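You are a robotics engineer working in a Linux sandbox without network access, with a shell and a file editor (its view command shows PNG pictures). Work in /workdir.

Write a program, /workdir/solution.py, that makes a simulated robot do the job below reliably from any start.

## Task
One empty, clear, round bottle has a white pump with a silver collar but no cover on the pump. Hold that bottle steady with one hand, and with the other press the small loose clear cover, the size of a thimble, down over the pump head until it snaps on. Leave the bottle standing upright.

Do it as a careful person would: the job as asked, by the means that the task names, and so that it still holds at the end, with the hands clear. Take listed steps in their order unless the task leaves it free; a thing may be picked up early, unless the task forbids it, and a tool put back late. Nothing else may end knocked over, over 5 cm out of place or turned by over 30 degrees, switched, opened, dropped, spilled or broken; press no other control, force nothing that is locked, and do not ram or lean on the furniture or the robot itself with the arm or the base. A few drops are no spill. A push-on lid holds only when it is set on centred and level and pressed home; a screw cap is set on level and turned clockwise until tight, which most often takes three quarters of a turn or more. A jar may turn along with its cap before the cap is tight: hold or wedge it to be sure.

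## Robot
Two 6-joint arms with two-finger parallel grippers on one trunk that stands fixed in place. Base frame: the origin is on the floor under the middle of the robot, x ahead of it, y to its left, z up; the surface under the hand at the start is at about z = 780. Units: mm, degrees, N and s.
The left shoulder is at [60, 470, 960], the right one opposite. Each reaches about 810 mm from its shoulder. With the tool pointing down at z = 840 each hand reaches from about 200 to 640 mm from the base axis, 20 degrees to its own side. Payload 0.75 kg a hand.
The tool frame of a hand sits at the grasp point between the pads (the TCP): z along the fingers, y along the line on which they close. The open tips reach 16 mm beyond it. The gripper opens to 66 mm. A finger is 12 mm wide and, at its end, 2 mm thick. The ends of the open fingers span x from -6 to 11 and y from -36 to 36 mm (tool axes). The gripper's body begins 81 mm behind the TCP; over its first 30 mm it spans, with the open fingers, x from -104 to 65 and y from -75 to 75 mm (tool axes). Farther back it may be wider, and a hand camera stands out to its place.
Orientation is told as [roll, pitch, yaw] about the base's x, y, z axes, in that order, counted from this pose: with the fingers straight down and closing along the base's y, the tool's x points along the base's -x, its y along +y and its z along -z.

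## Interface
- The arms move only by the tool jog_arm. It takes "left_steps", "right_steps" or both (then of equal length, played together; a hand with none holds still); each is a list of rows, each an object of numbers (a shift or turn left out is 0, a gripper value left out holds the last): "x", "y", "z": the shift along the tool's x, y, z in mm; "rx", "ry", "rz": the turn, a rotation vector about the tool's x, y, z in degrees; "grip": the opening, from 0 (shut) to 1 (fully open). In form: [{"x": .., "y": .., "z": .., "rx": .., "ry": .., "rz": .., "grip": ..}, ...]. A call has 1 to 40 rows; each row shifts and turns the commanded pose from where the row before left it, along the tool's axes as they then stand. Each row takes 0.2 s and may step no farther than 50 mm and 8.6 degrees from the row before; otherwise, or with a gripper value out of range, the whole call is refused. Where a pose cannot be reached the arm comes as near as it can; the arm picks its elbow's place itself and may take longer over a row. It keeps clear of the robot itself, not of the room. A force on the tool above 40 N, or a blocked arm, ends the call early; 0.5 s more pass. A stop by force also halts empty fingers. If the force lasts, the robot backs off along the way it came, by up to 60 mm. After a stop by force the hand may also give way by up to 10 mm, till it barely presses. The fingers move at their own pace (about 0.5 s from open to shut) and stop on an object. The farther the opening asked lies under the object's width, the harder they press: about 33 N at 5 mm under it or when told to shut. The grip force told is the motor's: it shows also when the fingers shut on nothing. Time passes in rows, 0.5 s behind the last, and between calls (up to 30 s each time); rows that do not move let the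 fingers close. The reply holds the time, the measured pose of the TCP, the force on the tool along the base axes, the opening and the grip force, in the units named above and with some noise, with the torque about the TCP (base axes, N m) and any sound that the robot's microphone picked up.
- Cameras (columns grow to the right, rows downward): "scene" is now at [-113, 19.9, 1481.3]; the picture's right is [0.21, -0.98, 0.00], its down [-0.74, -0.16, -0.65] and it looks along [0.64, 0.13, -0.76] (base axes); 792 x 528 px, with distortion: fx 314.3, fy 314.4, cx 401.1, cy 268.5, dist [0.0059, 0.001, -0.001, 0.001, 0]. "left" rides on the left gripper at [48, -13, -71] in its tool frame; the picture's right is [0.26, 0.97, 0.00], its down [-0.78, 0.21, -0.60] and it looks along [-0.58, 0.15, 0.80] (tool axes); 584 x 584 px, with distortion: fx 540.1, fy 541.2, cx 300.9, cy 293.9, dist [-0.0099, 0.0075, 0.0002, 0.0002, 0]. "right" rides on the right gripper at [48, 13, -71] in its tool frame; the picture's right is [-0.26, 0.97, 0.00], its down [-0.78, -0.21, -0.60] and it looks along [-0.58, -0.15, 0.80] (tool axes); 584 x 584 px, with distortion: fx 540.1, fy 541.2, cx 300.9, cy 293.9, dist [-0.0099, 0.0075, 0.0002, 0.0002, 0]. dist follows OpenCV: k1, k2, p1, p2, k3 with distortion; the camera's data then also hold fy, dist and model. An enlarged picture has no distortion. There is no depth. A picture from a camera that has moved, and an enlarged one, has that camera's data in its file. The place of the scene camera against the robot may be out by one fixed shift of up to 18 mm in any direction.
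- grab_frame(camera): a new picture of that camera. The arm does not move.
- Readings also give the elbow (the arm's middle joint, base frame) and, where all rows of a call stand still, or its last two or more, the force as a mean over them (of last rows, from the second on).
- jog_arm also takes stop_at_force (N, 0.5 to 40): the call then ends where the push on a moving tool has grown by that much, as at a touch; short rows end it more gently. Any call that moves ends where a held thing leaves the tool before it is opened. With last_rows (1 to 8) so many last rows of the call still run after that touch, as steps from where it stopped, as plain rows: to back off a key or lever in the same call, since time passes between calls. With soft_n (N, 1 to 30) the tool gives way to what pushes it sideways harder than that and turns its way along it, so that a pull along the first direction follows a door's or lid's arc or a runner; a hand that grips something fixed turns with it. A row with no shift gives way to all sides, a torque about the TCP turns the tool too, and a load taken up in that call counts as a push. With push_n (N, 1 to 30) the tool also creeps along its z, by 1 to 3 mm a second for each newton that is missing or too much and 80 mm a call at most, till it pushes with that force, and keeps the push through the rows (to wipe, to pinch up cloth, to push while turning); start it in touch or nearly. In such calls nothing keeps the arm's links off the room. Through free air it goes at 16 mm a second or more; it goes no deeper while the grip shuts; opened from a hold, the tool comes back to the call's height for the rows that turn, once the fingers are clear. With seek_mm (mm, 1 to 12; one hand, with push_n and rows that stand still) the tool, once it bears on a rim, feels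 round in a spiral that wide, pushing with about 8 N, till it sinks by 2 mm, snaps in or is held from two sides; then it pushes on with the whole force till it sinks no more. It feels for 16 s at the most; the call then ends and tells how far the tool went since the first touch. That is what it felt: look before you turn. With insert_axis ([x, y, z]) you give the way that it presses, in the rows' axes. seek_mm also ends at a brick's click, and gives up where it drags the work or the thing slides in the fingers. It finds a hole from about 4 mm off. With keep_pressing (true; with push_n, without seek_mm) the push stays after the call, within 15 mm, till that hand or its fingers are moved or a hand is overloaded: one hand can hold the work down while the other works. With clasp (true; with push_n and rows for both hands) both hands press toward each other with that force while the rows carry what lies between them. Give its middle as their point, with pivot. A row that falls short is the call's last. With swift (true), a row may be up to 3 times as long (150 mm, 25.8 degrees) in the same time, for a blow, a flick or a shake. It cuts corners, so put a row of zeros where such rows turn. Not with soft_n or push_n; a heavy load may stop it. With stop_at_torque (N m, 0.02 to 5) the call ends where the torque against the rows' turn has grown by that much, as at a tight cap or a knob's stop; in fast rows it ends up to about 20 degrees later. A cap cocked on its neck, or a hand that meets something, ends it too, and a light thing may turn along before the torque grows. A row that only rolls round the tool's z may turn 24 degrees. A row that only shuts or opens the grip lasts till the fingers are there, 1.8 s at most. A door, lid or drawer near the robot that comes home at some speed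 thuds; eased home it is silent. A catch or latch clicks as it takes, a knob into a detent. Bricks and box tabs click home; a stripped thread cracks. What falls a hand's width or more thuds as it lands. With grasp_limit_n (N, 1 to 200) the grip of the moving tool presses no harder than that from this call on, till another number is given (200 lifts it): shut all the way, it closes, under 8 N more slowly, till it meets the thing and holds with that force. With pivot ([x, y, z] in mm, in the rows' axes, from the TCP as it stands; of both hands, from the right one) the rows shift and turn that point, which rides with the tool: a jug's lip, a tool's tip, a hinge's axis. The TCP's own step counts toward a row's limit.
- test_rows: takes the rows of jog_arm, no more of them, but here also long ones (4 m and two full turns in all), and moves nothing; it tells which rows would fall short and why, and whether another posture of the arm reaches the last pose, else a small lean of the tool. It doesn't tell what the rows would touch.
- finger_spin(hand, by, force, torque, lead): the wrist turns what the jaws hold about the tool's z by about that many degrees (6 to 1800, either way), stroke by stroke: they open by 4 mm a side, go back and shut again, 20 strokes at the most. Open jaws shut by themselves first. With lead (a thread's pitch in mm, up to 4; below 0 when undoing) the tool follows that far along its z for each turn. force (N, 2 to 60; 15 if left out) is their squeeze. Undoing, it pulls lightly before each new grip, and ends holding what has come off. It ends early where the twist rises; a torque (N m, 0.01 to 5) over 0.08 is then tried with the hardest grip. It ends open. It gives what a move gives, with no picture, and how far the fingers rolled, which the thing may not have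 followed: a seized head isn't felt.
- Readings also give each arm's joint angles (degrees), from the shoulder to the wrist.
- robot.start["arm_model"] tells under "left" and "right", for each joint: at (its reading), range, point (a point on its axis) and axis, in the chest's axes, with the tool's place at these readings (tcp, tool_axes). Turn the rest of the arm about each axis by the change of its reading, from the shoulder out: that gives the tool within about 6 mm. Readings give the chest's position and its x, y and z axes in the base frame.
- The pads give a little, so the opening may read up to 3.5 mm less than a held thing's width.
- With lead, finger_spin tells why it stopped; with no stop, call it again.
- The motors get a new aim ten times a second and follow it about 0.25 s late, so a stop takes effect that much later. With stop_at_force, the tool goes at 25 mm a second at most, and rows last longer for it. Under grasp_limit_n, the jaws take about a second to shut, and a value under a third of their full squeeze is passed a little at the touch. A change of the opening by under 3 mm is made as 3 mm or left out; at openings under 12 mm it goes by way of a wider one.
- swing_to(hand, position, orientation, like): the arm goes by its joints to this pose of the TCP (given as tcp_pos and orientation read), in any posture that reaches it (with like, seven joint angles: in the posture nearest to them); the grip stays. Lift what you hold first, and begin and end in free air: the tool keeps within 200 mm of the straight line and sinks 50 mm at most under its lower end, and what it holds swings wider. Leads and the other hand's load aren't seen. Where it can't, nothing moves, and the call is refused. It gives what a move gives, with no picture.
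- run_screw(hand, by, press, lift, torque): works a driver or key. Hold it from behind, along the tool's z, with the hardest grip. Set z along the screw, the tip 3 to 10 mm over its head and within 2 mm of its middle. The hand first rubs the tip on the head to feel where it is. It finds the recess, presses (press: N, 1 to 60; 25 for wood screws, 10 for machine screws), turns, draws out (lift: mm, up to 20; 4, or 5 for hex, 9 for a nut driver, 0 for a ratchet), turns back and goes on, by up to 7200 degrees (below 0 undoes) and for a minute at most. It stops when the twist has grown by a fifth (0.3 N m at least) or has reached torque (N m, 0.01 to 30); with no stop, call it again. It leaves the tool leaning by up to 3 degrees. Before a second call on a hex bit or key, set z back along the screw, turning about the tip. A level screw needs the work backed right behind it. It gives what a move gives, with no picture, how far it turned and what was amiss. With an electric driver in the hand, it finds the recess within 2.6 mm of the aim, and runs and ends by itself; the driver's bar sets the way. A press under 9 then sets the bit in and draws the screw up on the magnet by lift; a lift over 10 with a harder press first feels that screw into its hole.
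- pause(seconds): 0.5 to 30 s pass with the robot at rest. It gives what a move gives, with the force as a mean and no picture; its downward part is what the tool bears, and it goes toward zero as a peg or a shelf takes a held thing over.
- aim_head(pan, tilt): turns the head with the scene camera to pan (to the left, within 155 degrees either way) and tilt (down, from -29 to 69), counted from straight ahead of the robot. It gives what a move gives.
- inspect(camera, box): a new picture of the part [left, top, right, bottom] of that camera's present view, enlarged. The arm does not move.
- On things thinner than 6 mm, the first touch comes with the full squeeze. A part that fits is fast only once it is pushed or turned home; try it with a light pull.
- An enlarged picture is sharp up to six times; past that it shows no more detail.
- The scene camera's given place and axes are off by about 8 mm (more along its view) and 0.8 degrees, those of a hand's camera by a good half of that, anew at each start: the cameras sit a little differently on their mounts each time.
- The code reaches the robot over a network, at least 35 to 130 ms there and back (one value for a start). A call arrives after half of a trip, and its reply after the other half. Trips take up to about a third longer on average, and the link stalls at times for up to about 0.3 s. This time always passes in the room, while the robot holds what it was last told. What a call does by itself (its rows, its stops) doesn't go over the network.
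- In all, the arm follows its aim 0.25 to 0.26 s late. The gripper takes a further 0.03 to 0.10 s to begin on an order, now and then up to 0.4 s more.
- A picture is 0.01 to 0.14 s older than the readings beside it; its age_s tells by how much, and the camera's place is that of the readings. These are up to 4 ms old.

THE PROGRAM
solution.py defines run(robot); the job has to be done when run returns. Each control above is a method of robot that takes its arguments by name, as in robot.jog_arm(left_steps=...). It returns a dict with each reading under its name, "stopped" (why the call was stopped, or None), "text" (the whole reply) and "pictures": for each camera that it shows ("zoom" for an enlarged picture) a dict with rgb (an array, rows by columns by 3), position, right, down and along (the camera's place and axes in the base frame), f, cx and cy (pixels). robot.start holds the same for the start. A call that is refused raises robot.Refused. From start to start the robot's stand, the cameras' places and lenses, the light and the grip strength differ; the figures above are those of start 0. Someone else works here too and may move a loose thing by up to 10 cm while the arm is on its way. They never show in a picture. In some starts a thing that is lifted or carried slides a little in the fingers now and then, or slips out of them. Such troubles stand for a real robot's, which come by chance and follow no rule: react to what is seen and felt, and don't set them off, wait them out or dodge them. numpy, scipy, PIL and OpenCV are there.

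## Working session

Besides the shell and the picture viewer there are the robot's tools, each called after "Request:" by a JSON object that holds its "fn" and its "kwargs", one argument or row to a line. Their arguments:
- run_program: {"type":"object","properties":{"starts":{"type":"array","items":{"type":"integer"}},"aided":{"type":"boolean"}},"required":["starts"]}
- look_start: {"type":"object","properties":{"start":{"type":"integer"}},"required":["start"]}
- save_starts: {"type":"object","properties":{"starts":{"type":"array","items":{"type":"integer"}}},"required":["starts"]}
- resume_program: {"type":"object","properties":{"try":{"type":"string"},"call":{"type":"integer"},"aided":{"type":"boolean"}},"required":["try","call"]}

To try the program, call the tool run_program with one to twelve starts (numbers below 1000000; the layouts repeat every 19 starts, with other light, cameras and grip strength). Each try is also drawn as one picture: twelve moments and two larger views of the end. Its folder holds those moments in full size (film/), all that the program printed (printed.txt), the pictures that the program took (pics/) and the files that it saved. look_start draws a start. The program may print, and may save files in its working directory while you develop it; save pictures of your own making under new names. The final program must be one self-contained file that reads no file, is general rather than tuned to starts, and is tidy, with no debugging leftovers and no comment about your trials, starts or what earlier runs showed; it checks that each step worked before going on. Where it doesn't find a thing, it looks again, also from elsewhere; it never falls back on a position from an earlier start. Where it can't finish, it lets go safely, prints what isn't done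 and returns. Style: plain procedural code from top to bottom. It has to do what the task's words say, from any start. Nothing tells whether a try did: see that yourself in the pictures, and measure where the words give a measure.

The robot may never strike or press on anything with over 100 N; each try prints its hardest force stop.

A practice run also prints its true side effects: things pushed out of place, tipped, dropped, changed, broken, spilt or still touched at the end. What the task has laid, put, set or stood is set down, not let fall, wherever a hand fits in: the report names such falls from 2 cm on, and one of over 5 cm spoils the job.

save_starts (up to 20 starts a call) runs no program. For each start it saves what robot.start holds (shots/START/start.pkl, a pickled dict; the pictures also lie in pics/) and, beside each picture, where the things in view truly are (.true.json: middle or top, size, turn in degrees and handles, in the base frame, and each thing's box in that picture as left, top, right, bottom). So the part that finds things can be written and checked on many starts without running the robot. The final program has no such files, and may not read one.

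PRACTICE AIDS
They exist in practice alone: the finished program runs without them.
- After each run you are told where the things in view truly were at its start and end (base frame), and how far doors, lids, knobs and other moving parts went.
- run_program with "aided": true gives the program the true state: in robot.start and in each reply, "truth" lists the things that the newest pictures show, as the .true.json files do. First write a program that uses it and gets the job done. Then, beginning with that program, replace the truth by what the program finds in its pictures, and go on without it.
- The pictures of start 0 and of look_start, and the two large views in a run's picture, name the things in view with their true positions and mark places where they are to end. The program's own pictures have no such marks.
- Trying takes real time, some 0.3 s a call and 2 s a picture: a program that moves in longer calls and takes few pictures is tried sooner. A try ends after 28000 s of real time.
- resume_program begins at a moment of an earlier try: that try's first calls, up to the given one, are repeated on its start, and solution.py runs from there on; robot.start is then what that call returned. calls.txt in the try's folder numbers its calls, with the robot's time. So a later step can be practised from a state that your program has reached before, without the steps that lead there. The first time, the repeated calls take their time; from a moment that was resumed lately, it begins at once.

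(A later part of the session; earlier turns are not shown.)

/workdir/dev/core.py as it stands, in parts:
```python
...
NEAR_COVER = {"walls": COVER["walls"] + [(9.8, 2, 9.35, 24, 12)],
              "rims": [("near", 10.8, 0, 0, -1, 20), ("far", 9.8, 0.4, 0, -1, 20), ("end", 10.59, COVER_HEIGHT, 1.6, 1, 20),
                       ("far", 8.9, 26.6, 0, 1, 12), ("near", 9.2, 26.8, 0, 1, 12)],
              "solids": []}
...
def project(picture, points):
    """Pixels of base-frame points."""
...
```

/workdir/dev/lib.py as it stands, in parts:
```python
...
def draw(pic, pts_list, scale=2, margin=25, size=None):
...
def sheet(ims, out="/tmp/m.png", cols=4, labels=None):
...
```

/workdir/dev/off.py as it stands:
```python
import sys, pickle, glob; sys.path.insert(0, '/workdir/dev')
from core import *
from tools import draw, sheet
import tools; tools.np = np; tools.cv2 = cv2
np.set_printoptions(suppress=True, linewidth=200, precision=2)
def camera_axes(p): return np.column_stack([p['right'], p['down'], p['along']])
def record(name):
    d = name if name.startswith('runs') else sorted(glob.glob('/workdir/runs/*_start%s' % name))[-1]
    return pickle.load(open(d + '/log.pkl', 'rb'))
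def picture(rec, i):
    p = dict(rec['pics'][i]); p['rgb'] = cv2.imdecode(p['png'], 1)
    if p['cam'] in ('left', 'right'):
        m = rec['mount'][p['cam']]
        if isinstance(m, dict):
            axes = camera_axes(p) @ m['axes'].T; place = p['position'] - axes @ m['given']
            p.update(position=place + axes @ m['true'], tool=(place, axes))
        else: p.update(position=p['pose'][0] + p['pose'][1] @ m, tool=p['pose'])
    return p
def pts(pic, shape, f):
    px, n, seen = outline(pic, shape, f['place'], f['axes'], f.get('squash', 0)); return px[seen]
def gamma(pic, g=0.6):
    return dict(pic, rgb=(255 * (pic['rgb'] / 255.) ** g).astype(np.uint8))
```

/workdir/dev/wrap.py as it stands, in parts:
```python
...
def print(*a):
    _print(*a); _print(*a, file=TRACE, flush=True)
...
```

View /tmp/m.png

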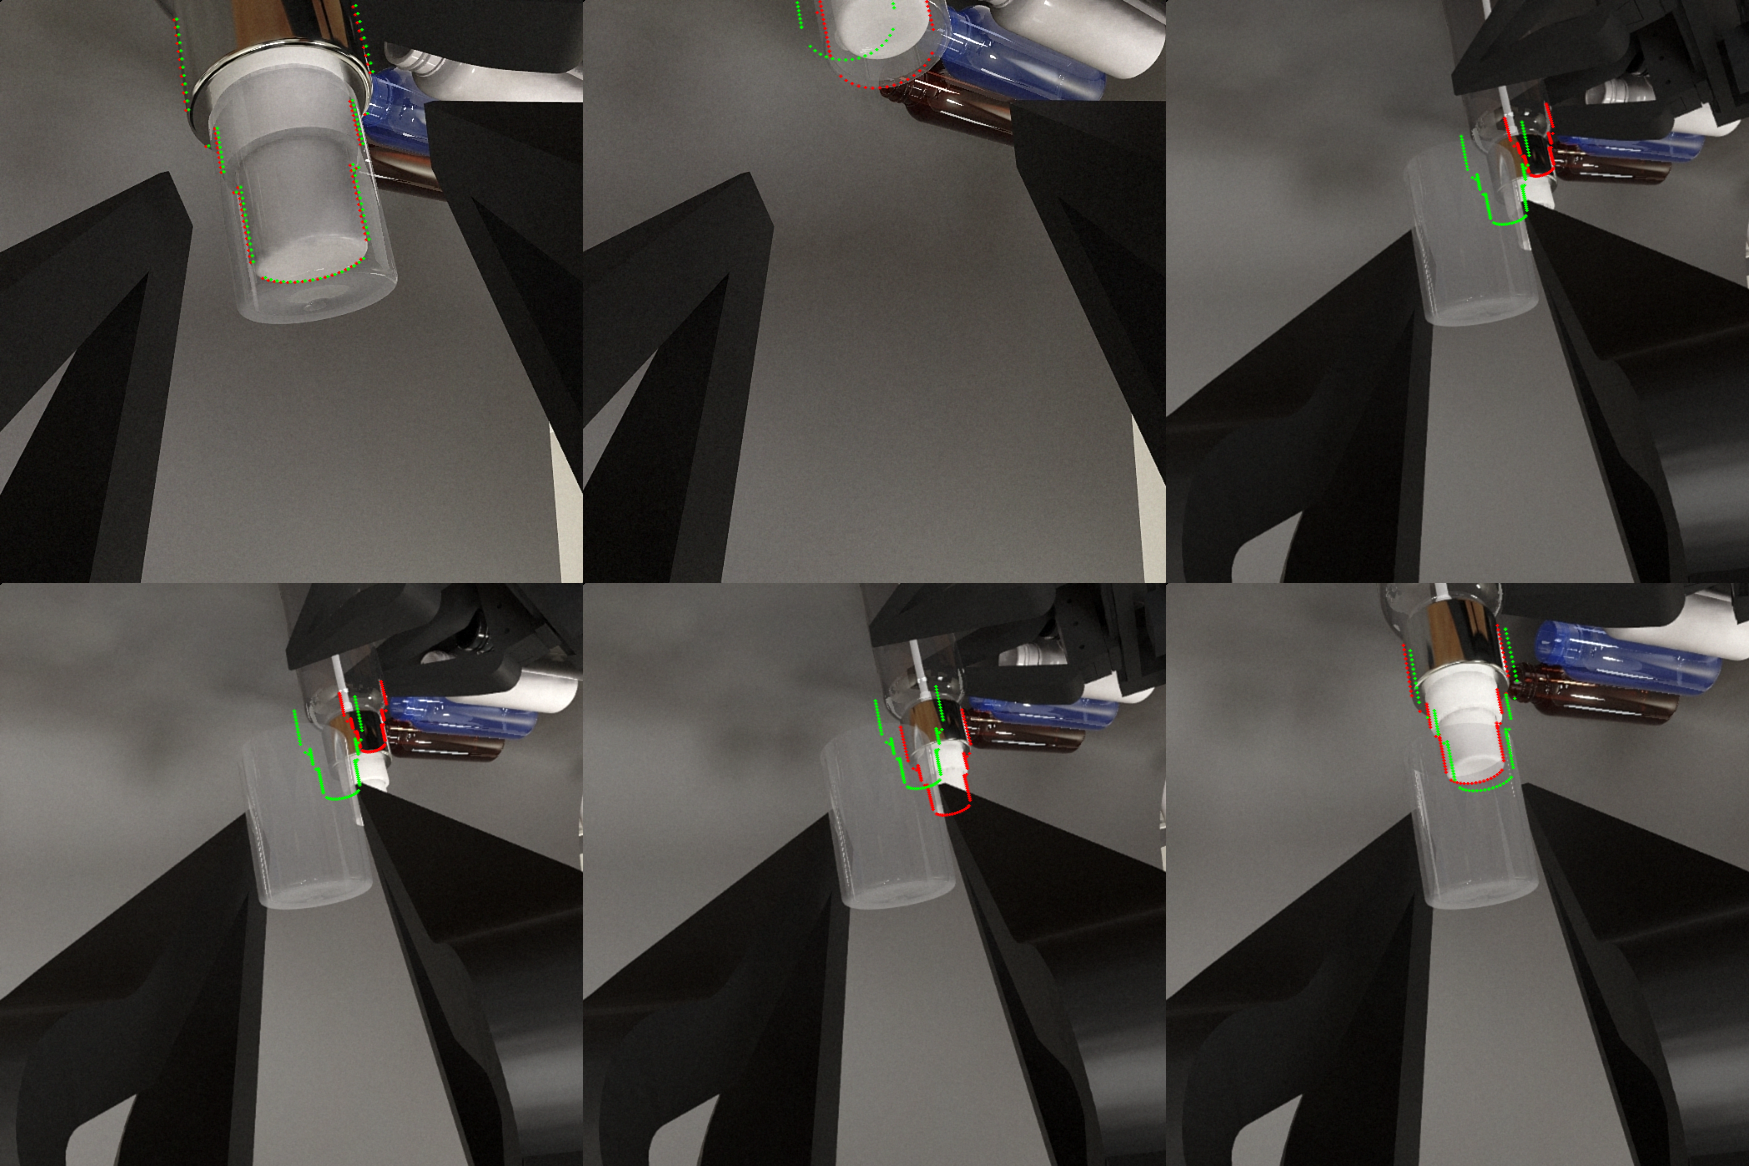

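```bash
cd /workdir; cat > /tmp/b.py <<'E'
import sys; sys.path.insert(0,'/workdir/dev')
from off import *
import collections
S=collections.defaultdict(list)
for d in sorted(glob.glob('runs/01[234]_start*')):
    try: rec=record(d)
    except Exception as e: continue
    for i,name,guess,a,k,f in rec['fits']:
        if i is None: continue
        who=rec['pics'][i]['who'].split('/')
        key=(who[1] if len(who)>1 else who[0],name,a[0])
        p=picture(rec,i) if a[0]>20 else None
        dd=f['place']-guess['place']
        S[key].append((np.linalg.norm(dd),f['quality'],f['score']))
        if a[0]>20 and name=='PUMP': print(d,dd.round(0),round(f['quality'],2),project(p,f['place']).round(0),project(p,guess['place']).round(0))
for k,v in sorted(S.items()):
    v=np.array(v); print(k,len(v),'dist',np.percentile(v[:,0],[50,90,100]),'q',np.percentile(v[:,1],[0,10,50]),'score',np.percentile(v[:,2],[0,10,50]))
E
python3 /tmp/b.py
```

```text
runs/012_start11 [-12.  -4.  16.] 0.92 [314. 140.] [292. 112.]
runs/012_start13 [-1.  9.  2.] 0.87 [318. 142.] [292. 132.]
runs/012_start16 [ -1.  19. -10.] 0.91 [374. 114.] [325. 139.]
runs/012_start18 [18. 13. -7.] 0.89 [301. 150.] [299. 137.]
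runs/012_start19 [-0.  3. -0.] 0.93 [306. 160.] [298. 161.]
runs/012_start20 [ 7. -3. 11.] 0.94 [282. 171.] [296. 124.]
runs/012_start21 [ 5. 16.  8.] 0.89 [358. 170.] [319. 129.]
runs/012_start7 [ -9. -16.   2.] 0.85 [261. 134.] [293. 151.]
runs/012_start8 [-20.  -9.  -1.] 0.87 [315. 110.] [304. 155.]
runs/012_start9 [ 3.  1. -6.] 0.93 [283. 126.] [288. 141.]
runs/013_start14 [50. 13. 21.] 0.43 [275. 255.] [308. 113.]
runs/013_start14 [41. 11. 25.] 0.42 [276. 254.] [300. 111.]
runs/013_start14 [59. 20. 18.] 0.45 [275. 256.] [306. 113.]
runs/013_start14 [50. 12. 24.] 0.42 [275. 256.] [311. 104.]
runs/013_start14 [52. 14. 25.] 0.44 [276. 255.] [308.  98.]
runs/013_start14 [58. 17. 22.] 0.44 [274. 256.] [309. 101.]
runs/013_start21 [ 5. 17.  9.] 0.85 [361. 187.] [319. 143.]
runs/014_start14 [-10. -17.  -1.] 0.89 [314. 136.] [337. 158.]
runs/014_start15 [  5.  18. -10.] 0.64 [351. 186.] [330. 198.]
runs/014_start22 [ 59.  74. -60.] 0.61 [375. 170.] [343. 217.]
runs/014_start22 [ 63.  76. -62.] 0.61 [373. 163.] [342. 209.]
runs/014_start22 [-6.  7. 14.] 0.82 [369. 225.] [340. 198.]
runs/014_start23 [-4.  1. -9.] 0.95 [329. 164.] [325. 187.]
runs/014_start24 [-17.  -1.  -3.] 0.88 [362. 171.] [340. 197.]
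runs/014_start25 [6. 8. 3.] 0.93 [341. 191.] [331. 177.]
runs/014_start26 [  3. -15.   2.] 0.93 [304. 169.] [338. 166.]
runs/014_start27 [-33.  -8.   4.] 0.76 [383. 154.] [344. 189.]
runs/014_start28 [-3. -9. -5.] 0.98 [314. 195.] [333. 212.]
runs/014_start29 [13. -5. -3.] 0.97 [307. 200.] [338. 194.]
runs/014_start30 [-25.  -6.  16.] 0.66 [370. 227.] [337. 217.]
runs/014_start31 [-22.  -6. -10.] 0.97 [350. 160.] [339. 210.]
('hold_bottle', 'BOTTLE', 6) 21 dist [0.78 1.   3.45] q [0.72 0.75 0.82] score [0.56 0.59 0.67]
('hold_bottle', 'BOTTLE', 8) 21 dist [1.72 3.21 5.25] q [0.73 0.77 0.83] score [0.55 0.56 0.66]
('hold_bottle', 'BOTTLE', 12) 21 dist [3.23 5.05 6.1 ] q [0.65 0.81 0.88] score [0.59 0.63 0.67]
('hold_bottle', 'BOTTLE', 60) 21 dist [27.67 41.59 42.53] q [0.71 0.77 0.93] score [0.6  0.61 0.66]
('look', 'BOTTLE', 5) 10 dist [2.84 4.14 4.16] q [0.67 0.71 0.74] score [0.54 0.58 0.62]
('look', 'BOTTLE', 6) 10 dist [0.93 1.42 3.02] q [0.76 0.76 0.79] score [0.57 0.61 0.66]
('look', 'BOTTLE', 8) 10 dist [1.51 2.79 3.03] q [0.7  0.75 0.84] score [0.52 0.55 0.61]
('look', 'BOTTLE', 12) 11 dist [ 2.16  3.72 18.52] q [0.37 0.58 0.86] score [0.47 0.59 0.66]
('look', 'BOTTLE', 60) 17 dist [26.01 41.68 43.64] q [0.41 0.43 0.69] score [0.52 0.56 0.63]
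('look', 'COVER', 4) 12 dist [1.04 1.61 1.79] q [0.87 0.88 0.92] score [0.78 0.8  0.83]
('look', 'COVER', 6) 12 dist [0.96 1.34 2.62] q [0.9  0.9  0.92] score [0.75 0.76 0.82]
('look', 'COVER', 8) 22 dist [ 1.63  7.89 10.51] q [0.53 0.62 0.91] score [0.63 0.65 0.83]
('look', 'COVER', 12) 12 dist [2.72 4.58 9.61] q [0.89 0.9  0.92] score [0.78 0.79 0.91]
('look', 'COVER', 60) 12 dist [20.01 30.66 32.17] q [0.88 0.89 0.92] score [0.57 0.72 0.85]
('look', 'NEAR_COVER', 10) 103 dist [0.15 0.33 2.5 ] q [0.53 0.59 0.7 ] score [0.55 0.6  0.65]
('look', 'PUMP', 3) 59 dist [0.46 0.97 3.13] q [0.5 0.8 0.9] score [0.35 0.53 0.67]
('look', 'PUMP', 4) 10 dist [1.05 1.34 1.92] q [0.74 0.75 0.82] score [0.62 0.69 0.75]
('look', 'PUMP', 8) 10 dist [1.57 3.13 7.77] q [0.7  0.82 0.91] score [0.44 0.49 0.64]
('look', 'PUMP', 40) 10 dist [18.37 22.41 22.95] q [0.85 0.87 0.9 ] score [0.77 0.78 0.84]
('pick_cover', 'COVER', 4) 14 dist [1.2  2.26 2.31] q [0.89 0.9  0.92] score [0.49 0.61 0.86]
('pick_cover', 'COVER', 6) 14 dist [0.94 1.34 1.44] q [0.9  0.9  0.92] score [0.75 0.77 0.82]
('pick_cover', 'COVER', 8) 14 dist [2.14 3.98 5.18] q [0.92 0.92 0.92] score [0.8  0.82 0.87]
('pick_cover', 'COVER', 12) 14 dist [ 3.91  8.37 10.22] q [0.91 0.92 0.92] score [0.89 0.9  0.91]
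('pick_cover', 'COVER', 60) 14 dist [25.45 36.62 48.61] q [0.89 0.91 0.92] score [0.81 0.82 0.88]
('see_seat', 'PUMP', 8) 38 dist [ 0.59  3.28 13.77] q [0.66 0.79 0.86] score [0.28 0.5  0.65]
('set_cover', 'NEAR_COVER', 10) 10 dist [0.36 1.98 7.08] q [0.56 0.57 0.58] score [0.57 0.59 0.62]
('set_cover', 'NEAR_COVER', 14) 122 dist [ 0.37  1.34 13.69] q [0.5  0.58 0.66] score [0.54 0.58 0.63]
('set_cover', 'PUMP', 3) 106 dist [0.52 1.78 4.92] q [0.   0.76 0.9 ] score [0.23 0.48 0.67]
('set_cover', 'PUMP', 8) 1 dist [2.57 2.57 2.57] q [0.89 0.89 0.89] score [0.62 0.62 0.62]
('set_cover', 'PUMP', 14) 12 dist [3.71 4.95 5.15] q [0.79 0.84 0.92] score [0.71 0.8  0.87]
('set_cover', 'PUMP', 50) 7 dist [56.91 64.92 64.95] q [0.42 0.42 0.44] score [0.47 0.47 0.48]
('set_cover', 'PUMP', 70) 14 dist [ 18.42  88.61 116.7 ] q [0.61 0.62 0.88] score [0.62 0.64 0.86]
```

```bash
cd /workdir; cat > /tmp/a.py <<'E'
import sys; sys.path.insert(0,'/workdir/dev')
from off import *
ims=[];lab=[]
for s,ii in ((15,(22,23,24)),(29,(20,21,22))):
  rec=record('runs/014_start%d'%s)
  for i in ii:
    p=picture(rec,i); f=[x for x in rec['fits'] if x[0]==i and x[1]=='NEAR_COVER']
    if not f: continue
    f=f[0]
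    ims.append(draw(gamma(p,0.8), [(pts(p,NEAR_COVER,f[5]),(255,0,0)),(pts(p,NEAR_COVER,f[2]),(0,255,0))],size=480,margin=30)); lab.append((s,i))
sheet(ims,cols=3,labels=lab)
E
python3 /tmp/a.py; grep -A3 -B3 SLID runs/014_start15/trace.txt | tail -42;  grep -A1 -B2 SLID runs/014_start29/trace.txt | tail -20
```

```text
  TRUTH cap [499.0, -18.0, 928.0] tilt 1
  pic 23 do_job/set_cover PUMP: [498.3 -16.8 930.7] lean [-0.1  1.2] sq -0.000 score 0.73 q 0.75
  pic 23 do_job/set_cover/see_held NEAR_COVER: [503.6 -13.  914.4] lean [-1.7 -0.1] sq 0.004 score 0.68 q 0.50
SLID [ 6.1 -0.4 -2. ] 3.6 pic 23
    off [  6.7  -0.9 -16.2] true [ -0.7   0.7 -18.7] gap 20.7
      trim [-5.3 -4.2 -4.7] -> [0.2 0.8 2.6] in 2 call 66
  pic 24 do_job/set_cover PUMP: [495.1 -20.3 932. ] lean [-0.1  1.1] sq -0.000 score 0.70 q 0.79
  pic 24 do_job/set_cover/see_held NEAR_COVER: [494.5 -21.2 910. ] lean [-1.1  0.6] sq 0.007 score 0.66 q 0.65
SLID [-4.9  0.3  2.7] 1.8 pic 24
    off [ -0.8   0.2 -22.1] true [ -3.6   0.5 -22.7] gap 20.7
    set_cover ok [495.1 -20.3 932. ] 34.8 39.9
  pic 25 do_job/see_seat PUMP: [495.8 -19.3 932.1] lean [-0.1  1.2] sq -0.000 score 0.73 q 0.84
  pic 21 do_job/set_cover PUMP: [507.6 -31.4 934.6] lean [ 2.9 -1. ] sq 0.000 score 0.73 q 0.90
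  pic 21 do_job/set_cover/see_held NEAR_COVER: [509.6 -27.8 919.1] lean [6.7 3.3] sq 0.011 score 0.64 q 0.64
SLID [ 2.9  0.1 -0.1] 3.8 pic 21
    off [  4.3   0.3 -15.4] true [  2.1   0.8 -14.7] gap 21.4
--
  pic 22 do_job/set_cover PUMP: [505.6 -33.  934.9] lean [ 3.  -1.2] sq 0.000 score 0.83 q 0.81
  pic 22 do_job/set_cover/see_held NEAR_COVER: [503.9 -33.2 912.7] lean [ 4.  -0.8] sq 0.008 score 0.65 q 0.66
SLID [-2.4  0.3  0.6] 7.0 pic 22
    off [ -0.9  -0.  -22.2] true [ -1.4  -0.1 -21.7] gap 21.1
```

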